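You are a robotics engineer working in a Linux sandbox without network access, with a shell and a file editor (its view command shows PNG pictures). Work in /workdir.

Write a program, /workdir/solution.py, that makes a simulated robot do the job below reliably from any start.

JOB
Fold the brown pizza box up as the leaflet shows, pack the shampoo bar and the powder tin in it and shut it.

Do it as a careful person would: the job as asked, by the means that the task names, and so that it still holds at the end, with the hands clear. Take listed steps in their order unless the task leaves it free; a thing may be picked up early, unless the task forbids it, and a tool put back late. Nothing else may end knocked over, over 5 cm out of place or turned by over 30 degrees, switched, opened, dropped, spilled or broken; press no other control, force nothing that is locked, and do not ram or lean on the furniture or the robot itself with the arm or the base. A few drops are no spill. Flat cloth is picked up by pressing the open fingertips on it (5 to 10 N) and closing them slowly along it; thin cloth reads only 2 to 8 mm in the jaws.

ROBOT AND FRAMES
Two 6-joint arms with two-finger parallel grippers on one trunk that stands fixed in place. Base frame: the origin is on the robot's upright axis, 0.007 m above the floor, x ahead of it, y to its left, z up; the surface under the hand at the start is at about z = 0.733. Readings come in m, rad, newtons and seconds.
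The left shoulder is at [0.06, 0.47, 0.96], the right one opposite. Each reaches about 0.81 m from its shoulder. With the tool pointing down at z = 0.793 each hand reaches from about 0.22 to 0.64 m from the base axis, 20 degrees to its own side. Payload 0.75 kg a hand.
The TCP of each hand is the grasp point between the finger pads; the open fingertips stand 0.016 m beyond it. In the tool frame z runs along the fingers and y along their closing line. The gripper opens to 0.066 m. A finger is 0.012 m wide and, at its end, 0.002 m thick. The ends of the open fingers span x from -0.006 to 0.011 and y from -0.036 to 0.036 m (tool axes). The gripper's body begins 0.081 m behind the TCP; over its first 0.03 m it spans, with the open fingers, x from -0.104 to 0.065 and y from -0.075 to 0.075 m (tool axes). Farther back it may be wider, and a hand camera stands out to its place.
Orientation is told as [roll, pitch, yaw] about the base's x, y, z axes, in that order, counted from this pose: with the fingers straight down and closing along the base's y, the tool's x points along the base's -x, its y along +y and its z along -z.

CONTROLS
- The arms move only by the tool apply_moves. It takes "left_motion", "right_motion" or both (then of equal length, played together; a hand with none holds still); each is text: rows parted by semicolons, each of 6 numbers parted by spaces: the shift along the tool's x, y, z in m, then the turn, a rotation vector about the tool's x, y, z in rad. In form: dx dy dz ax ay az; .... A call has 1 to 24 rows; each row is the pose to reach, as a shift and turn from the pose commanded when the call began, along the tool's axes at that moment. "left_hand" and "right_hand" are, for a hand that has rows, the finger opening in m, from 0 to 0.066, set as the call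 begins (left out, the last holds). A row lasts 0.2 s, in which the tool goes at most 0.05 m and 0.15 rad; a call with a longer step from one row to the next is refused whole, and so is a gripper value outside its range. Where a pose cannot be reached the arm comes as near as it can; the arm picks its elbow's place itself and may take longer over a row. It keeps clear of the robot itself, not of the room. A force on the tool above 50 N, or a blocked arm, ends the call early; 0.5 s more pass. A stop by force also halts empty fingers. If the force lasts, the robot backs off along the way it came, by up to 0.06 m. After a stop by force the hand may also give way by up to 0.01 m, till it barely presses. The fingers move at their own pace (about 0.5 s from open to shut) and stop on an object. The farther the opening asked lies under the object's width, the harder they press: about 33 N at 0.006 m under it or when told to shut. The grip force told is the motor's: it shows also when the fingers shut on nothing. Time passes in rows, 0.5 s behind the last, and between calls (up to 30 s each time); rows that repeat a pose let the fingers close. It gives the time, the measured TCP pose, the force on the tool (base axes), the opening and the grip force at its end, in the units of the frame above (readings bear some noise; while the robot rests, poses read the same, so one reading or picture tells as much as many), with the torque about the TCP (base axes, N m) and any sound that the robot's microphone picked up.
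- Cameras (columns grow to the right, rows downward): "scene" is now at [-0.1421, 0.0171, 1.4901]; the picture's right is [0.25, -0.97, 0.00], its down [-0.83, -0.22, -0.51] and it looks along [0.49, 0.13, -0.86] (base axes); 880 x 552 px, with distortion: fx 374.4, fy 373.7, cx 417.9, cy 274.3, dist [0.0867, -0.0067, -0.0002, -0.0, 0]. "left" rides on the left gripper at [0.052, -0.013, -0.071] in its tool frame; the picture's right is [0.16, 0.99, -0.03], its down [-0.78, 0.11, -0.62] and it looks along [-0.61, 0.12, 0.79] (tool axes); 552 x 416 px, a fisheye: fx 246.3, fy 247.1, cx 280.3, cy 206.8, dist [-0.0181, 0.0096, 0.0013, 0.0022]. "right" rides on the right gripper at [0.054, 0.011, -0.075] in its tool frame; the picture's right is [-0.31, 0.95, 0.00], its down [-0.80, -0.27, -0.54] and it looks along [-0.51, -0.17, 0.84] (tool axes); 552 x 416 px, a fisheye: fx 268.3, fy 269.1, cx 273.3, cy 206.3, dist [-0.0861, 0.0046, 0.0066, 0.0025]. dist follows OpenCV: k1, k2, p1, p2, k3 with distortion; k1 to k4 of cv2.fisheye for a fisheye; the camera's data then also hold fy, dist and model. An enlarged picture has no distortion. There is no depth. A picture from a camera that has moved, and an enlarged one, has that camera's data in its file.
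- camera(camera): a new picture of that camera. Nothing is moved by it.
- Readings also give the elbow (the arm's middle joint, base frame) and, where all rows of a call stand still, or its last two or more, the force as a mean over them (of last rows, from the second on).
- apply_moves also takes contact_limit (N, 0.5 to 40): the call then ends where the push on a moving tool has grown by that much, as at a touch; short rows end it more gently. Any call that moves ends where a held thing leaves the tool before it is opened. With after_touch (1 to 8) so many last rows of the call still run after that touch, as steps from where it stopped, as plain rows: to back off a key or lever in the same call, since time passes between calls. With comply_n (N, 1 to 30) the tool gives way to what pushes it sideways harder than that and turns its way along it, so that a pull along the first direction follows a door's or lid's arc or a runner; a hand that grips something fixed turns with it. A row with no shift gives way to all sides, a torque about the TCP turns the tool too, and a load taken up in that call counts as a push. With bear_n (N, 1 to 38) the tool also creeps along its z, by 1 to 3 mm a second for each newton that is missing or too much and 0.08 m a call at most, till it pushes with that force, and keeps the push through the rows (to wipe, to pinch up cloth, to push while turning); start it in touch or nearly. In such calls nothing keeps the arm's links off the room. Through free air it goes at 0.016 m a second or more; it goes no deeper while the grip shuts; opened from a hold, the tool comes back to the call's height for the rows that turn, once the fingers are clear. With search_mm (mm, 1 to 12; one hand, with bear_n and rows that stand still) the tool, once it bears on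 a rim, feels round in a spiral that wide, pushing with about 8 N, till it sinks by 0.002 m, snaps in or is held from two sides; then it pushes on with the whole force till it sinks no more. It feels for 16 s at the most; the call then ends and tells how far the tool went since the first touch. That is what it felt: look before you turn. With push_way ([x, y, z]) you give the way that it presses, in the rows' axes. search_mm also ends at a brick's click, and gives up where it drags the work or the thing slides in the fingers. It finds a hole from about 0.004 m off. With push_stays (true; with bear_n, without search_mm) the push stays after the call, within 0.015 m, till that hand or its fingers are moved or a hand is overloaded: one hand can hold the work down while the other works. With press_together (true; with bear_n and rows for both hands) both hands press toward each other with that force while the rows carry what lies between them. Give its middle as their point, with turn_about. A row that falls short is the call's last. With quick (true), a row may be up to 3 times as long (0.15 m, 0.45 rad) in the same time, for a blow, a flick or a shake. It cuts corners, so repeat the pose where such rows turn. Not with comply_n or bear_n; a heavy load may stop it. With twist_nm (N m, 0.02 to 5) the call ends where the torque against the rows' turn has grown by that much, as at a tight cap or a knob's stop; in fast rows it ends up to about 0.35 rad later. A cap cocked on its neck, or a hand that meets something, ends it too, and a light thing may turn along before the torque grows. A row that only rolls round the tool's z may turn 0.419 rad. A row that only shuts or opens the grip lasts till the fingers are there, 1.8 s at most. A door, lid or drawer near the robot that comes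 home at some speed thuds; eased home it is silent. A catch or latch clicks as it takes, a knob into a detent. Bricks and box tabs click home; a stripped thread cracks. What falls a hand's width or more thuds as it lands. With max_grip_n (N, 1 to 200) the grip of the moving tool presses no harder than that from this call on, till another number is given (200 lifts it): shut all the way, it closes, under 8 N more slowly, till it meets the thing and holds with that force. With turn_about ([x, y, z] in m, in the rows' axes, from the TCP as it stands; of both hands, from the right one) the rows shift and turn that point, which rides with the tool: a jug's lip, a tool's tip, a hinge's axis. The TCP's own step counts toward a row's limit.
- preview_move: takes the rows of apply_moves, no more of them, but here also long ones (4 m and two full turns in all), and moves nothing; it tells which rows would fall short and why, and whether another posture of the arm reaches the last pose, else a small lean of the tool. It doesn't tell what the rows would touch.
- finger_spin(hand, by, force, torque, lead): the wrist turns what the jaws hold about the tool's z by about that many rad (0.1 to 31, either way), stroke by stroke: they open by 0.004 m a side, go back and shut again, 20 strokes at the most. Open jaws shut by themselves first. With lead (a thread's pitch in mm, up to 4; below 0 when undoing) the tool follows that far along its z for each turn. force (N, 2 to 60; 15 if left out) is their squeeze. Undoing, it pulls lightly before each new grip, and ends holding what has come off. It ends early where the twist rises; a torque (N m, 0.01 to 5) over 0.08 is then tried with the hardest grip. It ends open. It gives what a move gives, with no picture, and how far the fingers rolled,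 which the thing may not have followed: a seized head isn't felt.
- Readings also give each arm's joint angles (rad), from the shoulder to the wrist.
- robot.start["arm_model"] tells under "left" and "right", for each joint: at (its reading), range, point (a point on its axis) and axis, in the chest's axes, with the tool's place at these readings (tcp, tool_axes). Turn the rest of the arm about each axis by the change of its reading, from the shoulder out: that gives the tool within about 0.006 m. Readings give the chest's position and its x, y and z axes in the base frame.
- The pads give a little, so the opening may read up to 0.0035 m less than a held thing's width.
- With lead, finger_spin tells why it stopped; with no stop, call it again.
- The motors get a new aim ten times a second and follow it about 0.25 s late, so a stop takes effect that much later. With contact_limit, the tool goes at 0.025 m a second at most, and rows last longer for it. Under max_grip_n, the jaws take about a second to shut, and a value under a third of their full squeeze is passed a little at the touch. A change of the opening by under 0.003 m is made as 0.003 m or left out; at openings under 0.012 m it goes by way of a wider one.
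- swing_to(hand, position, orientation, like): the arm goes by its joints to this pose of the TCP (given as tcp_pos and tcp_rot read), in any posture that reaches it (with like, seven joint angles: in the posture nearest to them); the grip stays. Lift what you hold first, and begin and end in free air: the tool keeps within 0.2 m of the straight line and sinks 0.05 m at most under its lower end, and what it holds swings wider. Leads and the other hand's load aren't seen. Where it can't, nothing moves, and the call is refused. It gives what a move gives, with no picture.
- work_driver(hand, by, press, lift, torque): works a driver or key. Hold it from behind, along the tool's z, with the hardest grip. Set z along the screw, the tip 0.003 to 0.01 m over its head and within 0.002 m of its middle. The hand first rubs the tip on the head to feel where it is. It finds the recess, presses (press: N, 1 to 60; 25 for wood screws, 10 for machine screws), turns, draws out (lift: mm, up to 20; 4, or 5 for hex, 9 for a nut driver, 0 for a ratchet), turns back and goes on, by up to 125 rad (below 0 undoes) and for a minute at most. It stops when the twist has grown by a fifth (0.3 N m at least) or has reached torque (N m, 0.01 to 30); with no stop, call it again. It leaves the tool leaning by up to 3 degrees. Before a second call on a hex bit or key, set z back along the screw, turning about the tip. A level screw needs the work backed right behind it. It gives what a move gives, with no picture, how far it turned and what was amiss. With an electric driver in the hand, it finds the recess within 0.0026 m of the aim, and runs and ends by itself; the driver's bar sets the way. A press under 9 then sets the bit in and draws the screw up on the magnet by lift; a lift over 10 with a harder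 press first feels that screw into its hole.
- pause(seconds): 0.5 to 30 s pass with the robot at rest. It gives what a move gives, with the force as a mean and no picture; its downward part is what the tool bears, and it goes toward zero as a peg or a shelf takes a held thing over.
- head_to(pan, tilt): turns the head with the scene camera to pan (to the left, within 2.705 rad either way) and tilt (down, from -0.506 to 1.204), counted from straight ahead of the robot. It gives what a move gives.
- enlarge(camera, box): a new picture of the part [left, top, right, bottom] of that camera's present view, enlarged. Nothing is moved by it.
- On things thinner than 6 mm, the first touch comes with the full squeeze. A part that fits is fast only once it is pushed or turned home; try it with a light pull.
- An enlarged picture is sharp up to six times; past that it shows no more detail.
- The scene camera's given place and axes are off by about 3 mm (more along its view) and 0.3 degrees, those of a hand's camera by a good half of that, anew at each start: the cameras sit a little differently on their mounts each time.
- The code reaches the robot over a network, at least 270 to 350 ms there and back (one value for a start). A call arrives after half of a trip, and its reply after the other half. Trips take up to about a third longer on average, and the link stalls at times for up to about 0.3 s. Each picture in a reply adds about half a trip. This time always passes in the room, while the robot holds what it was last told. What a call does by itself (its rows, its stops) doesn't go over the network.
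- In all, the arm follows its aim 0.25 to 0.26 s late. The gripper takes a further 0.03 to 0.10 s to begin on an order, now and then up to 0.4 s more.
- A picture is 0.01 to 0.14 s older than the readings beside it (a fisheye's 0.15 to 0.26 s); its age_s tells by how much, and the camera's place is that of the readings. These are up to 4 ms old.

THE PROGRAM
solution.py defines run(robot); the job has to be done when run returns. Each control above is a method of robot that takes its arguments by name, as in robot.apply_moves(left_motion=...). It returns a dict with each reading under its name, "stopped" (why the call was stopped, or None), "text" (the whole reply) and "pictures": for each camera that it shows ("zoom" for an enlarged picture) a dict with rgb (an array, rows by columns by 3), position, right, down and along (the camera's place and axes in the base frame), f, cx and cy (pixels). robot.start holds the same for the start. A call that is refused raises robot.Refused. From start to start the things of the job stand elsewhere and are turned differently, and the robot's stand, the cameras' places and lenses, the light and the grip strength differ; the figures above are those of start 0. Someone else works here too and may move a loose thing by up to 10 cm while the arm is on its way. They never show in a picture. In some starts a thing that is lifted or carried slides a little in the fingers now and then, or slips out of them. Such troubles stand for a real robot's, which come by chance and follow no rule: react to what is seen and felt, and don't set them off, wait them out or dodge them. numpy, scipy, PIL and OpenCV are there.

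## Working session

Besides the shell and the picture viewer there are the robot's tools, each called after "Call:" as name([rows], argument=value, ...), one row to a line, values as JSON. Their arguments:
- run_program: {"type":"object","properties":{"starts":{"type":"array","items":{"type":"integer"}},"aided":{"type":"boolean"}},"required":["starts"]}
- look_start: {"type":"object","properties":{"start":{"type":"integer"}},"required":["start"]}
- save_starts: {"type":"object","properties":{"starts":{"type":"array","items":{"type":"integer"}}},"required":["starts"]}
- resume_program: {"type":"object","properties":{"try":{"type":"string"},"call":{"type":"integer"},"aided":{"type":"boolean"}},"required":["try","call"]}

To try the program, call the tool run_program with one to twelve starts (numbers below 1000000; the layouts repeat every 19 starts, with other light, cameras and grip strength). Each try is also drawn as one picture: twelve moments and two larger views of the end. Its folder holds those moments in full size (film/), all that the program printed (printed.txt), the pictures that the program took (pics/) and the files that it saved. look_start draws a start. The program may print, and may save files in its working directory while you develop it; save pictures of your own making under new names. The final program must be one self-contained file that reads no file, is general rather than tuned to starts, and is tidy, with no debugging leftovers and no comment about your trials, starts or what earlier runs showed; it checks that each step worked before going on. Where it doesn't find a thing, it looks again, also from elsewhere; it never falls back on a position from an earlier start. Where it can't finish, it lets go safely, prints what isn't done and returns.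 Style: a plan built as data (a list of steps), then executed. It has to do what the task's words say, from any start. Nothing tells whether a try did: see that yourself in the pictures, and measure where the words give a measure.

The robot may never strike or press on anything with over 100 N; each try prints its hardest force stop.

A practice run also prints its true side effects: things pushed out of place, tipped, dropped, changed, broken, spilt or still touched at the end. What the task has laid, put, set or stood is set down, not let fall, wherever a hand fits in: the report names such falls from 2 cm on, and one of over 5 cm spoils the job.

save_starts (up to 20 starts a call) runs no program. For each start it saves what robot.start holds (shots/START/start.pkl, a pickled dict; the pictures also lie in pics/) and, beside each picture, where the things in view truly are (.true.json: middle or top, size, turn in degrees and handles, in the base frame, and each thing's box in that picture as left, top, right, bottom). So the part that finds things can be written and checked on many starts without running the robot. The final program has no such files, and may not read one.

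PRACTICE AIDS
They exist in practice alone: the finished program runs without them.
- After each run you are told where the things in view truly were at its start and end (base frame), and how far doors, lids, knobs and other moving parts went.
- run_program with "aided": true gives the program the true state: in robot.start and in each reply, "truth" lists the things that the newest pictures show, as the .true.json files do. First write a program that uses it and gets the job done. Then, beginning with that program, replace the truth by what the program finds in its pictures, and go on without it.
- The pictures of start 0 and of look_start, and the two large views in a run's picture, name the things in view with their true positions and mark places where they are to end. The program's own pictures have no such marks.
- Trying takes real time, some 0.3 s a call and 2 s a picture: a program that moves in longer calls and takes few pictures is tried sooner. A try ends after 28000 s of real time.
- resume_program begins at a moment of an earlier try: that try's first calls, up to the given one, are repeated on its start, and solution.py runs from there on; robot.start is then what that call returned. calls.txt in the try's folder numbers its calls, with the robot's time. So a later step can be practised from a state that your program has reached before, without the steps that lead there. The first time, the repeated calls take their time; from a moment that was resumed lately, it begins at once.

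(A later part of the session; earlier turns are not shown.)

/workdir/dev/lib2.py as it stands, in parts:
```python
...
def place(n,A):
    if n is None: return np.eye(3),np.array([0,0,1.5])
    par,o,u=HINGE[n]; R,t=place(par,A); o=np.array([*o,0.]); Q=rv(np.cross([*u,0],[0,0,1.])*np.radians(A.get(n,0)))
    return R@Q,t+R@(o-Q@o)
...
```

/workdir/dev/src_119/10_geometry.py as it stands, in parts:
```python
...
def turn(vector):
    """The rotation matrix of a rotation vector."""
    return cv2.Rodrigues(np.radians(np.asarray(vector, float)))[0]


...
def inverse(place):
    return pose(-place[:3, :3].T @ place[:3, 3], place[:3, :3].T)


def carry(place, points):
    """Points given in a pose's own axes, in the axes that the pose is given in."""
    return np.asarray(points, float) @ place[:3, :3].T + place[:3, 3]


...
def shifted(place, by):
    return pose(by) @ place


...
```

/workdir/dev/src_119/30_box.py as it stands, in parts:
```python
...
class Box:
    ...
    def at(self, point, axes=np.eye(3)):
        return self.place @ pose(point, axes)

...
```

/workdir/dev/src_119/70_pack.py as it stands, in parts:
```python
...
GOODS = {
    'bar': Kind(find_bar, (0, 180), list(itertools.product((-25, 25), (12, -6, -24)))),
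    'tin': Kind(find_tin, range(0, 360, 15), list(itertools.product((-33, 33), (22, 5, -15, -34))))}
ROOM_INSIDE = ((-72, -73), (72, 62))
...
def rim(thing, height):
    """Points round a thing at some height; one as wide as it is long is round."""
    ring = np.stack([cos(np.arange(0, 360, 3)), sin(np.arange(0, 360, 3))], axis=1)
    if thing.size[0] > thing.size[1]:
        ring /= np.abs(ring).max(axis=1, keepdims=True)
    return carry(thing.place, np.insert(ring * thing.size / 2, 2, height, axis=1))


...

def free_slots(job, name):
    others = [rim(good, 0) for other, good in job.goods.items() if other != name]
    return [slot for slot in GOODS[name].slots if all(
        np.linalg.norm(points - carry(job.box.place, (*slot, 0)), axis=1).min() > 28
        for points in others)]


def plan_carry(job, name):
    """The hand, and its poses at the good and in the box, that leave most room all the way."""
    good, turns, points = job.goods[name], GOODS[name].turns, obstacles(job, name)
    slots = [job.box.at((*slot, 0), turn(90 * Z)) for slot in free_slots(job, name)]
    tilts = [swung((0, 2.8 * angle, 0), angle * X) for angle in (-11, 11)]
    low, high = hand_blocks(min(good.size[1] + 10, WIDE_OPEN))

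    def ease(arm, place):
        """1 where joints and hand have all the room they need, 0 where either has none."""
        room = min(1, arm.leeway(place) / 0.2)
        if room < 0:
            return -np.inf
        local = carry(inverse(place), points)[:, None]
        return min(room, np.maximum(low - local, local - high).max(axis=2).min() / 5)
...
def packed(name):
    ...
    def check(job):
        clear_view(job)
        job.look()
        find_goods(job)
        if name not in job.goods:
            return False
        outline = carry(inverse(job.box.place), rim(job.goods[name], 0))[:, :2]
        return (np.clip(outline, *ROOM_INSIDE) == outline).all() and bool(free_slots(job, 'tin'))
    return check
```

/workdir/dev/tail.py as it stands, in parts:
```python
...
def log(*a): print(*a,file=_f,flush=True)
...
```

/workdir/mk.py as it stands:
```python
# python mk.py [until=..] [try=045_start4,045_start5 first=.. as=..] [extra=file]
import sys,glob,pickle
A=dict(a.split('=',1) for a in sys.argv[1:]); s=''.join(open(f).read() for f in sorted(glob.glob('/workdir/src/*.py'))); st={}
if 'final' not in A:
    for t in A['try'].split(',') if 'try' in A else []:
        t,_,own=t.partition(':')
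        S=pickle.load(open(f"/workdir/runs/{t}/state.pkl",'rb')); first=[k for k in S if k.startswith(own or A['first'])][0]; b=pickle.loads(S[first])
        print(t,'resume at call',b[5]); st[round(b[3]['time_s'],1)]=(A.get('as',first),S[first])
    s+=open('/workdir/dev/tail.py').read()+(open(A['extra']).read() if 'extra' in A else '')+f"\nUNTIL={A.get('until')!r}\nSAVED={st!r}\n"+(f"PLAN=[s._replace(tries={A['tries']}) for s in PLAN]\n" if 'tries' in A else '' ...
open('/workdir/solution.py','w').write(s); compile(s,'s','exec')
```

View /workdir/v/a.jpg

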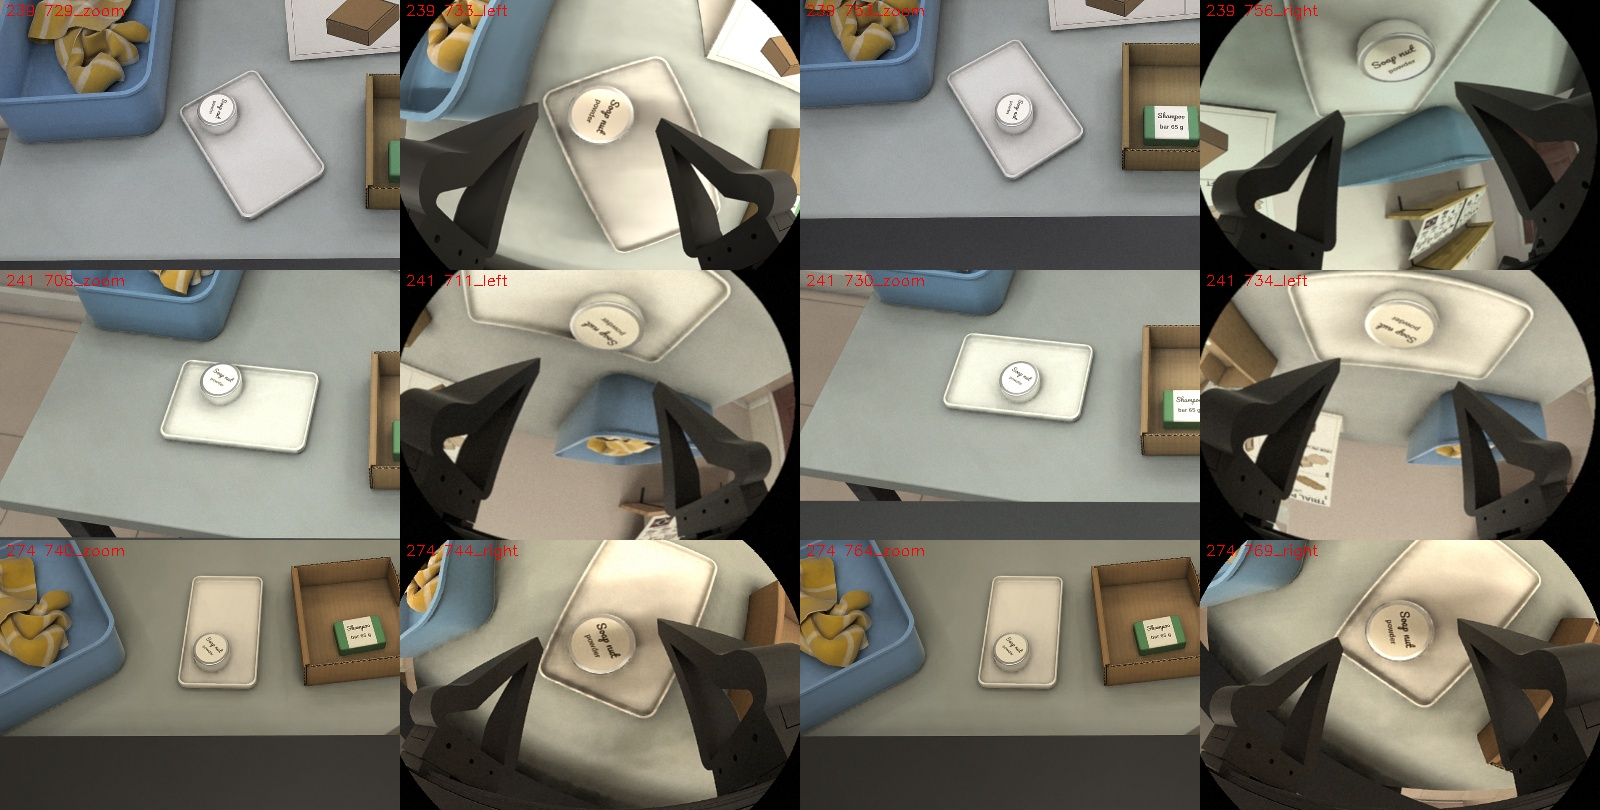

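```bash
cd /workdir && cat > e49.py <<'E'
import sys; sys.path.insert(0,'/workdir'); from ed import *
fn('free_slots','''def free_slots(job, name, gap):
    """Those slots of a good whose middles stay so far from the other goods."""
    others = [rim(good, 0) for other, good in job.goods.items() if other != name]
    return [slot for slot in GOODS[name].slots if all(
        np.linalg.norm(points - carry(job.box.place, (*slot, 0)), axis=1).min() > gap
        for points in others)]
''')
rep('''    slots = [job.box.at((*slot, 0), turn(90 * Z)) for slot in free_slots(job, name)]
''','''    slots = [job.box.at((*slot, 0), turn(90 * Z))
             for slot in free_slots(job, name, 28) or free_slots(job, name, 24)]
''',1)
rep('''        return (np.clip(outline, *ROOM_INSIDE) == outline).all() and bool(free_slots(job, 'tin'))
''','''        inside = (np.clip(outline, *ROOM_INSIDE) == outline).all()
        return inside and (name == 'tin' or bool(free_slots(job, 'tin', 26.5)))
''',1)
E
python e49.py; diff -r dev/src_119 src; cat dev/tail.py | cut -c1-230; ls runs/*/state.pkl | tail -22 | tr '\n' ' '
```

```text
diff -r dev/src_119/70_pack.py src/70_pack.py
49c49,50
< def free_slots(job, name):
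---
> def free_slots(job, name, gap):
>     """Those slots of a good whose middles stay so far from the other goods."""
52c53
<         np.linalg.norm(points - carry(job.box.place, (*slot, 0)), axis=1).min() > 28
---
>         np.linalg.norm(points - carry(job.box.place, (*slot, 0)), axis=1).min() > gap
59c60,61
<     slots = [job.box.at((*slot, 0), turn(90 * Z)) for slot in free_slots(job, name)]
---
>     slots = [job.box.at((*slot, 0), turn(90 * Z))
>              for slot in free_slots(job, name, 28) or free_slots(job, name, 24)]
160c162,163
<         return (np.clip(outline, *ROOM_INSIDE) == outline).all() and bool(free_slots(job, 'tin'))
---
>         inside = (np.clip(outline, *ROOM_INSIDE) == outline).all()
>         return inside and (name == 'tin' or bool(free_slots(job, 'tin', 26.5)))


# ---- development tail
import pickle,time,sys,traceback
np.set_printoptions(precision=1,suppress=True,linewidth=200)
_f=open('log.txt','w')
def log(*a): print(*a,file=_f,flush=True)
TR={}; VIEWS={}; NP=[0]; NC=[0]; STATES={}; JOB=[None]; FRESH=set()
NAMES={'far side':'left side','near side':'right side','far front ear':'left front ear','near front ear':'right front ear','far back ear':'left back ear','near back ear':'right back ear','front wall':'front wall','roll':'inner wal
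SHORT=dict(zip(NAMES,'fs ns ffe nfe fbe nbe fw roll bw lid fwi nwi flap'.split()))
def note(r):
    if r.get('truth'): FRESH.clear()
    for t in r.get('truth') or []:
        n=t['name'].replace('brown pizza ','').replace('box ',''); TR[n]=t; FRESH.add(n)
def tang(k):
    g=lambda n:TR.get(n,{}).get('now',0) or 0
    return (g('wall top')+g('inner wall'))/2 if k=='roll' else g(NAMES[k])
def tbox():
    if 'box' not in TR: return ''
    return f"{np.array(TR['box']['centre'])*1000} {TR['box'].get('yaw')}"
def angs(): return f"top={TR.get('wall top',{}).get('now',0):.0f} "+' '.join(f"{SHORT[k]}={tang(k):.0f}" for k in NAMES if abs(tang(k))>=1)
LAST={}
_call=Link.call
def call(s,c,**k):
    r=_call(s,c,**k); NP[0]+=len(r.get('pictures') or {}); NC[0]+=1; note(r)
    if c=='apply_moves' and JOB[0] and JOB[0].box is not None:
        job=JOB[0]; f=sys._getframe(1); st=[]
        while f and f.f_code.co_name!='perform':
            if f.f_code.co_name not in('send','play','move'): st.append(f'{f.f_code.co_name}:{f.f_lineno-f.f_code.co_firstlineno}')
            f=f.f_back
        out=f" m{NC[0]} {'/'.join(st[::-1][:2])}"
        for a in job.arms:
            if a.name+'_motion' in k:
                out+=f" {a.name[0]} {carry(inverse(job.box.place),a.tip[:3,3])} e{job.box.place[:3,:3].T@(a.tip[:3,3]-a.aim[:3,3])} r{job.box.place[:3,:3].T@turn_of(a.tip[:3,:3]@a.aim[:3,:3].T)} w{a.opening:.1f} F{np.round(a.told(
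        ch={n:tang(n) for n in NAMES if abs(tang(n)-LAST.get(n,0))>1.5}; LAST.update(ch)
        out+=' '+' '.join(f'{SHORT[n]}={v:.0f}' for n,v in ch.items())
        if 'roll' in ch or 'lock_front' in out: out+=f" top={TR.get('wall top',{}).get('now',0):.0f}"+''.join('*'+SHORT[n] for n in list(NAMES)[:4]+['front wall','roll'] if NAMES[n] not in FRESH)
        if 'box' in TR:
            c=np.r_[np.array(TR['box']['centre'])*1000,TR['box'].get('yaw') or 0]
            if abs(c-LAST.get('box',0)).max()>1.5: LAST['box']=c; out+=f' box{c}'
        for n in ('leaflet','goods tray'):
            if n in TR:
                c=np.r_[np.array(TR[n]['centre'])*1000,TR[n].get('yaw') or 0]
                if abs(c-LAST.setdefault(n,c)).max()>2.5: LAST[n]=c; out+=f' MOVED {n}{c}'
        if r.get('heard'): out+=f" HEARD {r['heard']}"
        if r.get('stopped'): out+=' STOP '+r['stopped'][:90]
        for x in re.findall(r'hand out of reach.*?: (.*)',r['text']): out+=' SHORT '+x
        log(' '.join(out.split()).replace('[ ','[').replace('. ',' ').replace('.]',']'))
    return r
Link.call=call
_view=Job.view
def view(s,p,fix):
    v=_view(s,p,fix); VIEWS[NP[0]]=(fix,v.screens,s.box and (s.box.place,s.box.angles)); return v
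Job.view=view
_look=Job.look
def look(s,ranges=None,*a,**k):
    t=time.process_time(); b=_look(s,ranges,*a,**k); VIEWS[NP[0]]+=((b.place,b.angles),ranges,{n:tang(n) for n in NAMES},dict(TR.get('box',{})))
    e=np.r_[carry(b.place,(0,2,0))[:2]-np.array(TR['box']['centre'][:2])*1000,(heading(b.place[:,0])-(TR['box'].get('yaw') or 0))%360-180] if 'box' in TR else b.place[:3,3]
    log(f'L{NC[0]} pic{NP[0]} err{e}',' '.join(f'{SHORT[n]} {b.angles[n]:.0f}/{tang(n):.0f}' for n in ranges or {}),f'like {LIKE[0]:.2f} cpu{time.process_time()-t:.1f}'); return b
Job.look=look
LIKE=[0]; _like=likeness
def likeness(b,v): LIKE[0]=_like(b,v); return LIKE[0]
def freeze(job):
    d={k:v for k,v in job.__dict__.items() if k not in('link','arms','left','right','head_poses','overview','box')}
    d['stand']=d['stand'] and tuple(d['stand'])
    d=pickle.dumps(({k:({n:tuple(g) for n,g in v.items()} if k in('goods','packed') else v) for k,v in d.items()},job.box and (job.box.place,job.box.angles),[{k:v for k,v in a.__dict__.items() if k!='link'} for a in job.arms],
       {k:v for k,v in job.link.reply.items() if k not in('pictures','truth','text')},job.link.clicks,NC[0],TR)); return d
def thaw(robot,blob):
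    d,box,arms,reply,clicks,NC[0],tr=pickle.loads(blob); TR.update(tr)
    for k,v in reply.items(): robot.start.setdefault(k,v)
    job=Job(robot); job.__dict__.update({k:({n:Thing(*g) for n,g in v.items()} if k in('goods','packed') else v) for k,v in d.items()}); job.box=Box(*box); job.link.clicks=clicks
    for a,s in zip(job.arms,arms): a.__dict__.update(s)
    job.survey()
    if job.clutter is None or job.clutter.shape[1]==2: job.clutter=np.empty((0,3)) if job.clutter is None else np.insert(job.clutter,2,job.level(0),axis=1)
    return job
_perform,_run,_Job=perform,run,Job
class Halt(Exception): pass
SKIP=[None]
def perform(job,step,begun):
    if SKIP[0] and step.name!=SKIP[0]: return True
    SKIP[0]=None
    STATES.setdefault(step.name,freeze(job)); pickle.dump(STATES,open('state.pkl','wb'))
    log(f"S{NC[0]} t{job.link.reply['time_s']:.0f} {step.name} | {tbox()} {angs()}")
    if UNTIL and step.name.startswith(UNTIL): raise Halt
    if 'before' in globals(): before(job,step)
    return _perform(job,step,begun)
def run(robot):
    t=robot.start['time_s']; SKIP[0],STATE=SAVED[min(SAVED,key=lambda k:abs(k-t))] if t>1 else (None,None)
    note(robot.start); job=JOB[0]=thaw(robot,STATE) if STATE else _Job(robot)
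    globals()['Job']=lambda robot:job
    try:
        with contextlib.suppress(Halt): _run(robot)
        if 'extra' in globals(): extra(job)
    except Exception: print(traceback.format_exc()[-900:])
    log(f"S{NC[0]} t{job.link.reply['time_s']:.0f} end | {tbox()} {angs()} cpu {time.process_time():.0f}")
    pickle.dump(VIEWS,open('views.pkl','wb'))
runs/103_start132/state.pkl runs/103_start133/state.pkl runs/103_start134/state.pkl runs/103_start135/state.pkl runs/103_start136/state.pkl runs/104_start115/state.pkl runs/104_start121/state.pkl runs/104_start125/state.pkl runs/104_start132/state.pkl runs/104_start133/state.pkl runs/104_start135/state.pkl runs/104_start136/state.pkl runs/111_start115/state.pkl runs/111_start125/state.pkl runs/111_start132/state.pkl runs/111_start133/state.pkl runs/111_start135/state.pkl runs/111_start136/state.pkl runs/112_start115/state.pkl runs/113_start135/state.pkl runs/114_start115/state.pkl runs/115_start135/state.pkl 
```

```bash
cd /workdir && cat > dev/x_repick.py <<'E'
_plan=plan_carry; SEEN=set()
def plan_carry(job,name):
    arm,grasp,put=_plan(job,name)
    log('PLAN',name,arm.name,put[:3,3],{n:(carry(inverse(job.box.place),g.place[:3,3]),g.size) for n,g in job.goods.items()},[len(free_slots(job,'tin',g)) for g in (28,26.5,24)])
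    if name=='bar' and name not in SEEN: put=shifted(put,-np.sign(put[0,3])*13*X)
    SEEN.add(name); return arm,grasp,put
E
python mk.py extra=dev/x_repick.py
```

```text
(no output)
```

Call:
run_program(starts=[242,239,250], aided=true)

```text
start 242: the program ran to its end; ended at 1528 s after 756 calls; force stops 0; side effects: none; picture: runs/121_start242/film.png
truly, at the start (base frame, m): brown pizza box middle [0.416, -0.165, 0.749], turned 177.0 degrees; shampoo bar middle [0.34, 0.171, 0.762], turned -86.0 degrees; brown pizza box inside top [0.416, -0.167, 0.751], turned 177.0 degrees; powder tin middle [0.467, 0.171, 0.762], turned -63.0 degrees; goods tray middle [0.406, 0.175, 0.754], turned -96.0 degrees; brown pizza box inner wall middle [0.425, -0.01, 0.749], turned to 0.0 degrees (shut 90.0, open 0.0); brown pizza box right front ear middle [0.316, -0.057, 0.749], turned to -0.0 degrees (shut 90.0, open 0.0); brown pizza box wall top middle [0.423, -0.037, 0.749], turned to -0.0 degrees (shut 90.0, open 0.0); brown pizza box front wall middle [0.422, -0.064, 0.749], turned to -0.0 degrees (shut 90.0, open 0.0); brown pizza box right side middle [0.311, -0.159, 0.749], turned to -0.0 degrees (shut 90.0, open 0.0); brown pizza box right back ear middle [0.305, -0.259, 0.749], turned to 0.0 degrees (shut 90.0, open 0.0); brown pizza box back wall middle [0.41, -0.265, 0.749], turned to -0.0 degrees (shut 90.0, open 0.0); brown pizza box left front ear middle [0.527, -0.069, 0.749], turned to -0.0 degrees (shut 90.0, open 0.0); brown pizza box right lid wing middle [0.31, -0.358, 0.749], turned to 0.0 degrees (shut 90.0, open 0.0); brown pizza box left side middle [0.522, -0.171, 0.749], turned to -0.0 degrees (shut 90.0, open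 0.0); brown pizza box lid middle [0.405, -0.361, 0.749], turned to 0.0 degrees (shut 90.0, open 0.0)
truly, at the end (base frame, m): brown pizza box middle [0.361, -0.037, 0.749], turned -178.0 degrees; brown pizza box inside top [0.361, -0.039, 0.751], turned -178.0 degrees; powder tin middle [0.395, -0.067, 0.761], turned -75.0 degrees; laundry tub middle [0.556, 0.41, 0.792], turned -86.0 degrees; checked towel middle [0.58, 0.435, 0.78], its own corners [[0.49, 0.414, 0.753], [0.564, 0.35, 0.753], [0.68, 0.524, 0.852], [0.532, 0.37, 0.788]], 20% lying open; goods tray middle [0.405, 0.175, 0.754], turned -96.0 degrees
truly, parts that move: brown pizza box inner wall turns from 90 (shut) to 0 (open) degrees: 0 at the start, 0 to 106.3 on the way, 84.5 at the end; brown pizza box right front ear turns from 90 (shut) to 0 (open) degrees: -0 at the start, -13.9 to 150 on the way, 89.6 at the end; brown pizza box wall top turns from 90 (shut) to 0 (open) degrees: -0 at the start, -0.1 to 98.4 on the way, 94.6 at the end; brown pizza box front wall turns from 90 (shut) to 0 (open) degrees: -0 at the start, -4.8 to 90.7 on the way, 89.4 at the end; brown pizza box right side turns from 90 (shut) to 0 (open) degrees: -0 at the start, -0 to 141.3 on the way, 89.8 at the end; brown pizza box right back ear turns from 90 (shut) to 0 (open) degrees: 0 at the start, -13.9 to 153.9 on the way, 89.4 at the end; brown pizza box back wall turns from 90 (shut) to 0 (open) degrees: -0 at the start, -2.5 to 90.5 on the way, 87.5 at the end; brown pizza box left front ear turns from 90 (shut) to 0 (open) degrees: -0 at the start, -24.3 to 150.6 on the way, 89.6 at the end
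Trying to pack the bar: the check did not pass.
Trying to pack the bar: the bar has slipped out of the fingers.
The box is folded, packed and shut.

start 239: the program ran to its end; ended at 1546 s after 781 calls; force stops 0; side effects: none; picture: runs/121_start239/film.png
truly, at the start (base frame, m): brown pizza box middle [0.347, -0.2, 0.75], turned -172.0 degrees; shampoo bar middle [0.338, 0.121, 0.763], turned -148.0 degrees; brown pizza box inside top [0.347, -0.202, 0.752], turned -172.0 degrees; powder tin middle [0.41, 0.182, 0.763], turned 169.0 degrees; brown pizza box left back ear middle [0.465, -0.285, 0.75], turned to 0.0 degrees (shut 90.0, open 0.0); brown pizza box back wall middle [0.361, -0.3, 0.75], turned to -0.0 degrees (shut 90.0, open 0.0); brown pizza box left lid wing middle [0.469, -0.384, 0.75], turned to 0.0 degrees (shut 90.0, open 0.0); brown pizza box lid middle [0.374, -0.394, 0.75], turned to 0.0 degrees (shut 90.0, open 0.0); brown pizza box left side middle [0.452, -0.185, 0.75], turned to -0.0 degrees (shut 90.0, open 0.0); goods tray middle [0.375, 0.136, 0.754], turned -56.0 degrees; brown pizza box inner wall middle [0.325, -0.047, 0.75], turned to 0.0 degrees (shut 90.0, open 0.0); brown pizza box right back ear middle [0.257, -0.314, 0.75], turned to 0.0 degrees (shut 90.0, open 0.0); brown pizza box lid flap middle [0.387, -0.485, 0.75], turned to 0.0 degrees (shut 90.0, open 0.0); leaflet middle [0.618, -0.114, 0.882], turned -85.0 degrees; brown pizza box right lid wing middle [0.28, -0.411, 0.75], turned to 0.0 degrees (shut 90.0, open 0.0); brown pizza box wall top middle [0.329, -0.073, 0.75], turned to -0.0 degrees (shut 90.0, open 0.0)
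truly, at the end (base frame, m): brown pizza box middle [0.361, -0.089, 0.75], turned -178.0 degrees; brown pizza box inside top [0.361, -0.091, 0.752], turned -178.0 degrees; powder tin middle [0.397, -0.105, 0.763], turned 111.0 degrees; laundry tub middle [0.544, 0.37, 0.795], turned -86.0 degrees; checked towel middle [0.565, 0.395, 0.776], its own corners [[0.47, 0.371, 0.754], [0.548, 0.296, 0.762], [0.689, 0.479, 0.786], [0.507, 0.347, 0.811]], 20% lying open; brown pizza box right back ear middle [0.309, -0.165, 0.774], turned to 89.4 degrees (shut 90.0, open 0.0); brown pizza box back wall middle [0.364, -0.167, 0.775], turned to 87.5 degrees (shut 90.0, open 0.0)
truly, parts that move: brown pizza box left back ear turns from 90 (shut) to 0 (open) degrees: 0 at the start, -28.2 to 154.2 on the way, 89.4 at the end; brown pizza box back wall turns from 90 (shut) to 0 (open) degrees: -0 at the start, -2.1 to 90.5 on the way, 87.5 at the end; brown pizza box left lid wing turns from 90 (shut) to 0 (open) degrees: 0 at the start, -0.2 to 163.4 on the way, 90.9 at the end; brown pizza box lid turns from 90 (shut) to 0 (open) degrees: 0 at the start, -0.7 to 95.1 on the way, 95.1 at the end; brown pizza box left side turns from 90 (shut) to 0 (open) degrees: -0 at the start, -0 to 145.2 on the way, 89.8 at the end; brown pizza box inner wall turns from 90 (shut) to 0 (open) degrees: 0 at the start, 0 to 107.3 on the way, 84.2 at the end; brown pizza box right back ear turns from 90 (shut) to 0 (open) degrees: 0 at the start, -7.1 to 153.2 on the way, 89.4 at the end; brown pizza box lid flap turns from 90 (shut) to 0 (open) degrees: 0 at the start, -20.6 to 117.2 on the way, 84.5 at the end
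Trying to pack the bar: the check did not pass.
Trying to pack the tin: the tin is not to be seen where it was.
The box is folded, packed and shut.

start 250: the program ran to its end; ended at 1578 s after 769 calls; force stops 0; side effects: none; picture: runs/121_start250/film.png
truly, at the start (base frame, m): brown pizza box middle [0.338, -0.251, 0.735], turned 169.0 degrees; shampoo bar middle [0.469, 0.029, 0.747], turned -21.0 degrees; brown pizza box inside top [0.338, -0.253, 0.736], turned 169.0 degrees; powder tin middle [0.381, -0.008, 0.746], turned -105.0 degrees; goods tray middle [0.431, 0.026, 0.739], turned 106.0 degrees; brown pizza box left back ear middle [0.423, -0.37, 0.735], turned to 0.0 degrees (shut 90.0, open 0.0); brown pizza box inner wall middle [0.368, -0.099, 0.735], turned to 0.0 degrees (shut 90.0, open 0.0); brown pizza box left lid wing middle [0.394, -0.465, 0.735], turned to 0.0 degrees (shut 90.0, open 0.0); leaflet middle [0.622, -0.367, 0.866], turned -82.0 degrees; brown pizza box back wall middle [0.319, -0.35, 0.735], turned to -0.0 degrees (shut 90.0, open 0.0); brown pizza box wall top middle [0.363, -0.126, 0.735], turned to -0.0 degrees (shut 90.0, open 0.0); brown pizza box left side middle [0.442, -0.272, 0.735], turned to -0.0 degrees (shut 90.0, open 0.0); brown pizza box lid middle [0.301, -0.444, 0.735], turned to 0.0 degrees (shut 90.0, open 0.0); brown pizza box front wall middle [0.358, -0.152, 0.735], turned to -0.0 degrees (shut 90.0, open 0.0); brown pizza box right front ear middle [0.255, -0.131, 0.735], turned to -0.0 degrees (shut 90.0, open 0.0); brown pizza box left front ear middle [0.462, -0.171, 0.735], turned to -0.0 degrees (shut 90.0, open 0.0)
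truly, at the end (base frame, m): brown pizza box middle [0.351, -0.153, 0.735], turned 177.0 degrees; shampoo bar middle [0.332, -0.142, 0.746], turned -93.0 degrees; brown pizza box inside top [0.351, -0.154, 0.736], turned 177.0 degrees; powder tin middle [0.384, -0.168, 0.746], turned -107.0 degrees; brown pizza box back wall middle [0.347, -0.23, 0.759], turned to 87.5 degrees (shut 90.0, open 0.0); brown pizza box right back ear middle [0.293, -0.223, 0.759], turned to 89.4 degrees (shut 90.0, open 0.0); brown pizza box left back ear middle [0.402, -0.229, 0.759], turned to 89.4 degrees (shut 90.0, open 0.0); leaflet middle [0.622, -0.367, 0.866], turned -82.0 degrees; brown pizza box lid middle [0.351, -0.16, 0.78], turned to 94.8 degrees (shut 90.0, open 0.0); brown pizza box right lid wing middle [0.275, -0.153, 0.761], turned to 93.1 degrees (shut 90.0, open 0.0); checked towel middle [0.585, 0.288, 0.763], its own corners [[0.5, 0.272, 0.738], [0.553, 0.192, 0.755], [0.714, 0.371, 0.819], [0.537, 0.242, 0.776]], 17% lying open; laundry tub middle [0.561, 0.265, 0.774], turned -91.0 degrees; brown pizza box right side middle [0.27, -0.148, 0.759], turned to 89.6 degrees (shut 90.0, open 0.0)
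truly, parts that move: brown pizza box left back ear turns from 90 (shut) to 0 (open) degrees: 0 at the start, -18.1 to 155.2 on the way, 89.4 at the end; brown pizza box inner wall turns from 90 (shut) to 0 (open) degrees: 0 at the start, 0 to 106.9 on the way, 85.4 at the end; brown pizza box left lid wing turns from 90 (shut) to 0 (open) degrees: 0 at the start, -0.2 to 167.3 on the way, 93.4 at the end; brown pizza box back wall turns from 90 (shut) to 0 (open) degrees: -0 at the start, -2 to 90.5 on the way, 87.5 at the end; brown pizza box wall top turns from 90 (shut) to 0 (open) degrees: -0 at the start, -0.1 to 97.5 on the way, 93.7 at the end; brown pizza box left side turns from 90 (shut) to 0 (open) degrees: -0 at the start, -0 to 141.7 on the way, 89.6 at the end; brown pizza box lid turns from 90 (shut) to 0 (open) degrees: 0 at the start, -2.7 to 94.8 on the way, 94.8 at the end; brown pizza box front wall turns from 90 (shut) to 0 (open) degrees: -0 at the start, -2.3 to 90.7 on the way, 89.4 at the end
Trying to pack the bar: the check did not pass.
The box is folded, packed and shut.
```

```bash
cd /workdir && grep -h PLAN runs/121_start{242,239,250}/log.txt | sed 's/array//g' | cut -c1-200; python mk.py final=1 && awk 'length>102' solution.py; cp solution.py dev/final_122.py; cp -r src dev/src_122; grep -c "development tail" solution.py
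```

```text
PLAN bar left [-25.  12.   9.] {'bar': (([-14.4, 216.5,   0. ]), ([76.6, 51. ])), 'tin': (([112.5, 208.4,   0. ]), ([59, 59]))} [8, 8, 8]
PLAN bar right [-25.  12.   9.] {'bar': (([-7. , 10.8,  0. ]), ([76.5, 50.6])), 'tin': (([111.6, 208.4,   0. ]), ([59, 59]))} [0, 0, 0]
PLAN bar right [-25.  12.   9.] {'bar': (([-8. ,  9.8,  0. ]), ([76.6, 50.6])), 'tin': (([111.7, 208.4,   0. ]), ([59, 59]))} [0, 0, 0]
PLAN tin left [ 33. -34.   9.] {'bar': (([-27.1,  12.3,   0. ]), ([76.4, 49.7])), 'tin': (([112.1, 204.7,   0. ]), ([59, 59]))} [4, 4, 4]
PLAN bar left [-25.  12.   9.] {'bar': (([-21.3, 209.7,   0. ]), ([76.7, 52. ])), 'tin': (([ 53.9, 269.6,   0. ]), ([59, 59]))} [8, 8, 8]
PLAN bar right [-25.  12.   9.] {'bar': (([-11.4,  12.5,   0. ]), ([77.1, 50.8])), 'tin': (([ 53.5, 270.5,   0. ]), ([59, 59]))} [0, 0, 0]
PLAN tin left [ 33. -34.   9.] {'bar': (([-26.8,  10.9,   0. ]), ([77.1, 50.4])), 'tin': (([ 54.9, 271.2,   0. ]), ([59, 59]))} [4, 4, 4]
PLAN tin right [ 33. -15.   9.] {'bar': (([-26.8,  11. ,   0. ]), ([77.2, 50.5])), 'tin': (([  6.9, 218.9,   0. ]), ([59, 59]))} [4, 4, 4]
PLAN bar left [-25.  12.   9.] {'bar': (([105.6, 181.6,   0. ]), ([66.8, 45.5])), 'tin': (([ 18.6, 139.6,   0. ]), ([59, 59]))} [8, 8, 8]
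PLAN bar right [-25.  12.   9.] {'bar': (([-10.8,  11.9,   0. ]), ([68., 44.])), 'tin': (([ 15.2, 144.1,   0. ]), ([59, 59]))} [0, 0, 0]
PLAN tin right [ 33. -15.   9.] {'bar': (([-21.9,   9.9,   0. ]), ([68.2, 44.7])), 'tin': (([ 14.9, 144.9,   0. ]), ([59, 59]))} [4, 4, 4]
0
```

Call:
run_program(starts=[293,294,295,296,297,298,299,300,301,302,303,304])

```text
start 293: the program ran to its end; ended at 1467 s after 730 calls; force stops 0; side effects: none; picture: runs/122_start293/film.png
truly, at the start (base frame, m): brown pizza box middle [0.43, -0.122, 0.743], turned -145.0 degrees; shampoo bar middle [0.397, 0.113, 0.755], turned -122.0 degrees; brown pizza box inside top [0.431, -0.123, 0.744], turned -145.0 degrees; powder tin middle [0.334, 0.134, 0.756], turned -135.0 degrees; goods tray middle [0.376, 0.123, 0.747], turned 89.0 degrees; brown pizza box inner wall middle [0.342, 0.006, 0.743], turned to -0.0 degrees (shut 90.0, open 0.0); brown pizza box wall top middle [0.357, -0.016, 0.743], turned to -0.0 degrees (shut 90.0, open 0.0); brown pizza box left front ear middle [0.459, 0.023, 0.743], turned to 0.0 degrees (shut 90.0, open 0.0); brown pizza box front wall middle [0.373, -0.038, 0.743], turned to 0.0 degrees (shut 90.0, open 0.0); brown pizza box right front ear middle [0.285, -0.097, 0.743], turned to 0.0 degrees (shut 90.0, open 0.0); brown pizza box right side middle [0.343, -0.181, 0.743], turned to -0.0 degrees (shut 90.0, open 0.0); brown pizza box left side middle [0.517, -0.062, 0.743], turned to -0.0 degrees (shut 90.0, open 0.0); brown pizza box right back ear middle [0.4, -0.264, 0.743], turned to 0.0 degrees (shut 90.0, open 0.0); brown pizza box back wall middle [0.487, -0.205, 0.743], turned to 0.0 degrees (shut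 90.0, open 0.0); laundry tub middle [0.396, 0.422, 0.783], turned -58.0 degrees; brown pizza box right lid wing middle [0.464, -0.34, 0.743], turned to 0.0 degrees (shut 90.0, open 0.0)
truly, at the end (base frame, m): brown pizza box middle [0.372, -0.044, 0.743], turned -176.0 degrees; shampoo bar middle [0.349, -0.056, 0.754], turned -84.0 degrees; brown pizza box inside top [0.372, -0.046, 0.744], turned -176.0 degrees; powder tin middle [0.402, -0.039, 0.754], turned -176.0 degrees; checked towel middle [0.399, 0.451, 0.768], its own corners [[0.342, 0.397, 0.746], [0.433, 0.359, 0.755], [0.458, 0.583, 0.775], [0.364, 0.387, 0.809]], 18% lying open; laundry tub middle [0.396, 0.422, 0.783], turned -58.0 degrees
truly, parts that move: brown pizza box inner wall turns from 90 (shut) to 0 (open) degrees: -0 at the start, -0 to 109.8 on the way, 87.2 at the end; brown pizza box wall top turns from 90 (shut) to 0 (open) degrees: -0 at the start, -0 to 98 on the way, 91.9 at the end; brown pizza box left front ear turns from 90 (shut) to 0 (open) degrees: 0 at the start, -19.7 to 148 on the way, 89.6 at the end; brown pizza box front wall turns from 90 (shut) to 0 (open) degrees: 0 at the start, -2.8 to 90.8 on the way, 89.4 at the end; brown pizza box right front ear turns from 90 (shut) to 0 (open) degrees: 0 at the start, -10.6 to 152 on the way, 89.6 at the end; brown pizza box right side turns from 90 (shut) to 0 (open) degrees: -0 at the start, -0 to 139 on the way, 89.6 at the end; brown pizza box left side turns from 90 (shut) to 0 (open) degrees: -0 at the start, -0 to 143 on the way, 89.6 at the end; brown pizza box right back ear turns from 90 (shut) to 0 (open) degrees: 0 at the start, -10.5 to 153.2 on the way, 89.4 at the end
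The box is folded, packed and shut.

start 294: the program ran to its end; ended at 1572 s after 767 calls; force stops 0; side effects: none; picture: runs/122_start294/film.png
truly, at the start (base frame, m): brown pizza box middle [0.453, -0.006, 0.744], turned -168.0 degrees; shampoo bar middle [0.356, 0.249, 0.757], turned 20.0 degrees; brown pizza box inside top [0.453, -0.007, 0.746], turned -168.0 degrees; powder tin middle [0.446, 0.269, 0.757], turned 40.0 degrees; brown pizza box right side middle [0.35, -0.027, 0.744], turned to -0.0 degrees (shut 90.0, open 0.0); goods tray middle [0.402, 0.263, 0.749], turned -69.0 degrees; brown pizza box right front ear middle [0.329, 0.073, 0.744], turned to -0.0 degrees (shut 90.0, open 0.0); brown pizza box right back ear middle [0.37, -0.125, 0.744], turned to 0.0 degrees (shut 90.0, open 0.0); laundry tub middle [0.545, 0.524, 0.782], turned -78.0 degrees; brown pizza box front wall middle [0.433, 0.093, 0.744], turned to -0.0 degrees (shut 90.0, open 0.0); brown pizza box back wall middle [0.473, -0.104, 0.744], turned to -0.0 degrees (shut 90.0, open 0.0); brown pizza box wall top middle [0.427, 0.12, 0.744], turned to -0.0 degrees (shut 90.0, open 0.0); brown pizza box inner wall middle [0.422, 0.146, 0.744], turned to 0.0 degrees (shut 90.0, open 0.0); checked towel middle [0.562, 0.553, 0.771], its own corners [[0.49, 0.516, 0.748], [0.558, 0.457, 0.765], [0.684, 0.642, 0.795], [0.505, 0.499, 0.792]], 19% lying open; brown pizza box right lid wing middle [0.4, -0.22, 0.744], turned to 0.0 degrees (shut 90.0, open 0.0); brown pizza box lid middle [0.493, -0.198, 0.744], turned to 0.0 degrees (shut 90.0, open 0.0)
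truly, at the end (base frame, m): brown pizza box middle [0.367, -0.042, 0.744], turned -177.0 degrees; shampoo bar middle [0.343, -0.03, 0.756], turned 92.0 degrees; brown pizza box inside top [0.368, -0.044, 0.746], turned -177.0 degrees; powder tin middle [0.401, -0.054, 0.756], turned 43.0 degrees; laundry tub middle [0.545, 0.524, 0.782], turned -78.0 degrees; checked towel middle [0.562, 0.553, 0.771], its own corners [[0.49, 0.516, 0.748], [0.558, 0.457, 0.765], [0.684, 0.642, 0.795], [0.505, 0.499, 0.792]], 19% lying open; goods tray middle [0.401, 0.263, 0.749], turned -69.0 degrees
truly, parts that move: brown pizza box right side turns from 90 (shut) to 0 (open) degrees: -0 at the start, -0 to 139.1 on the way, 89.8 at the end; brown pizza box right front ear turns from 90 (shut) to 0 (open) degrees: -0 at the start, -8.8 to 147.4 on the way, 89.6 at the end; brown pizza box right back ear turns from 90 (shut) to 0 (open) degrees: 0 at the start, -8.8 to 153.5 on the way, 89.4 at the end; brown pizza box front wall turns from 90 (shut) to 0 (open) degrees: -0 at the start, -3.1 to 90.7 on the way, 89.4 at the end; brown pizza box back wall turns from 90 (shut) to 0 (open) degrees: -0 at the start, -2.3 to 90.5 on the way, 87.5 at the end; brown pizza box wall top turns from 90 (shut) to 0 (open) degrees: -0 at the start, -0.1 to 98.2 on the way, 94.8 at the end; brown pizza box inner wall turns from 90 (shut) to 0 (open) degrees: 0 at the start, 0 to 107.8 on the way, 84.3 at the end; brown pizza box right lid wing turns from 90 (shut) to 0 (open) degrees: 0 at the start, 0 to 167 on the way, 92.1 at the end
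The box is folded, packed and shut.

start 295: the program ran to its end; ended at 1452 s after 735 calls; force stops 0; side effects: none; picture: runs/122_start295/film.png
truly, at the start (base frame, m): brown pizza box middle [0.449, -0.085, 0.748], turned 144.0 degrees; shampoo bar middle [0.378, 0.162, 0.76], turned -104.0 degrees; brown pizza box inside top [0.448, -0.086, 0.749], turned 144.0 degrees; powder tin middle [0.457, 0.185, 0.76], turned 168.0 degrees; brown pizza box right back ear middle [0.305, -0.103, 0.748], turned to 0.0 degrees (shut 90.0, open 0.0); goods tray middle [0.414, 0.156, 0.753], turned -82.0 degrees; brown pizza box back wall middle [0.39, -0.166, 0.748], turned to -0.0 degrees (shut 90.0, open 0.0); brown pizza box right side middle [0.364, -0.022, 0.748], turned to -0.0 degrees (shut 90.0, open 0.0); brown pizza box right lid wing middle [0.254, -0.189, 0.748], turned to 0.0 degrees (shut 90.0, open 0.0); brown pizza box lid middle [0.333, -0.243, 0.748], turned to 0.0 degrees (shut 90.0, open 0.0); brown pizza box right front ear middle [0.425, 0.06, 0.748], turned to -0.0 degrees (shut 90.0, open 0.0); brown pizza box left back ear middle [0.475, -0.228, 0.748], turned to 0.0 degrees (shut 90.0, open 0.0); brown pizza box left side middle [0.534, -0.147, 0.748], turned to -0.0 degrees (shut 90.0, open 0.0); brown pizza box left lid wing middle [0.408, -0.302, 0.748], turned to 0.0 degrees (shut 90.0, open 0.0); brown pizza box front wall middle [0.509, -0.003, 0.748], turned to -0.0 degrees (shut 90.0, open 0.0); brown pizza box lid flap middle [0.279, -0.316, 0.748], turned to 0.0 degrees (shut 90.0, open 0.0)
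truly, at the end (base frame, m): brown pizza box middle [0.365, -0.038, 0.748], turned -177.0 degrees; shampoo bar middle [0.343, -0.026, 0.759], turned -87.0 degrees; brown pizza box inside top [0.365, -0.04, 0.749], turned -177.0 degrees; powder tin middle [0.4, -0.069, 0.759], turned -176.0 degrees
truly, parts that move: brown pizza box right back ear turns from 90 (shut) to 0 (open) degrees: 0 at the start, -7.9 to 153.3 on the way, 89.4 at the end; brown pizza box back wall turns from 90 (shut) to 0 (open) degrees: -0 at the start, -2.4 to 90.5 on the way, 87.5 at the end; brown pizza box right side turns from 90 (shut) to 0 (open) degrees: -0 at the start, -0 to 137.8 on the way, 89.8 at the end; brown pizza box right lid wing turns from 90 (shut) to 0 (open) degrees: 0 at the start, 0 to 166.9 on the way, 91.4 at the end; brown pizza box lid turns from 90 (shut) to 0 (open) degrees: 0 at the start, -2.6 to 95.1 on the way, 95.1 at the end; brown pizza box right front ear turns from 90 (shut) to 0 (open) degrees: -0 at the start, -7.9 to 149.7 on the way, 89.6 at the end; brown pizza box left back ear turns from 90 (shut) to 0 (open) degrees: 0 at the start, -27.9 to 154.7 on the way, 89.4 at the end; brown pizza box left side turns from 90 (shut) to 0 (open) degrees: -0 at the start, -0 to 146.9 on the way, 89.8 at the end
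The box is folded, packed and shut.

start 296: the program ran to its end; ended at 1520 s after 728 calls; force stops 0; side effects: none; picture: runs/122_start296/film.png
truly, at the start (base frame, m): brown pizza box middle [0.347, -0.2, 0.75], turned -172.0 degrees; shampoo bar middle [0.338, 0.121, 0.763], turned -148.0 degrees; brown pizza box inside top [0.347, -0.202, 0.752], turned -172.0 degrees; powder tin middle [0.41, 0.182, 0.763], turned 169.0 degrees; goods tray middle [0.375, 0.136, 0.754], turned -56.0 degrees; brown pizza box front wall middle [0.333, -0.1, 0.75], turned to -0.0 degrees (shut 90.0, open 0.0); brown pizza box right side middle [0.242, -0.215, 0.75], turned to -0.0 degrees (shut 90.0, open 0.0); brown pizza box wall top middle [0.329, -0.073, 0.75], turned to -0.0 degrees (shut 90.0, open 0.0); brown pizza box right front ear middle [0.228, -0.113, 0.75], turned to -0.0 degrees (shut 90.0, open 0.0); brown pizza box inner wall middle [0.325, -0.046, 0.75], turned to 0.0 degrees (shut 90.0, open 0.0); brown pizza box back wall middle [0.361, -0.3, 0.75], turned to -0.0 degrees (shut 90.0, open 0.0); brown pizza box left side middle [0.452, -0.185, 0.75], turned to -0.0 degrees (shut 90.0, open 0.0); brown pizza box right back ear middle [0.257, -0.314, 0.75], turned to 0.0 degrees (shut 90.0, open 0.0); brown pizza box left front ear middle [0.437, -0.084, 0.75], turned to -0.0 degrees (shut 90.0, open 0.0); brown pizza box left back ear middle [0.465, -0.285, 0.75], turned to 0.0 degrees (shut 90.0, open 0.0); leaflet middle [0.618, -0.114, 0.882], turned -85.0 degrees
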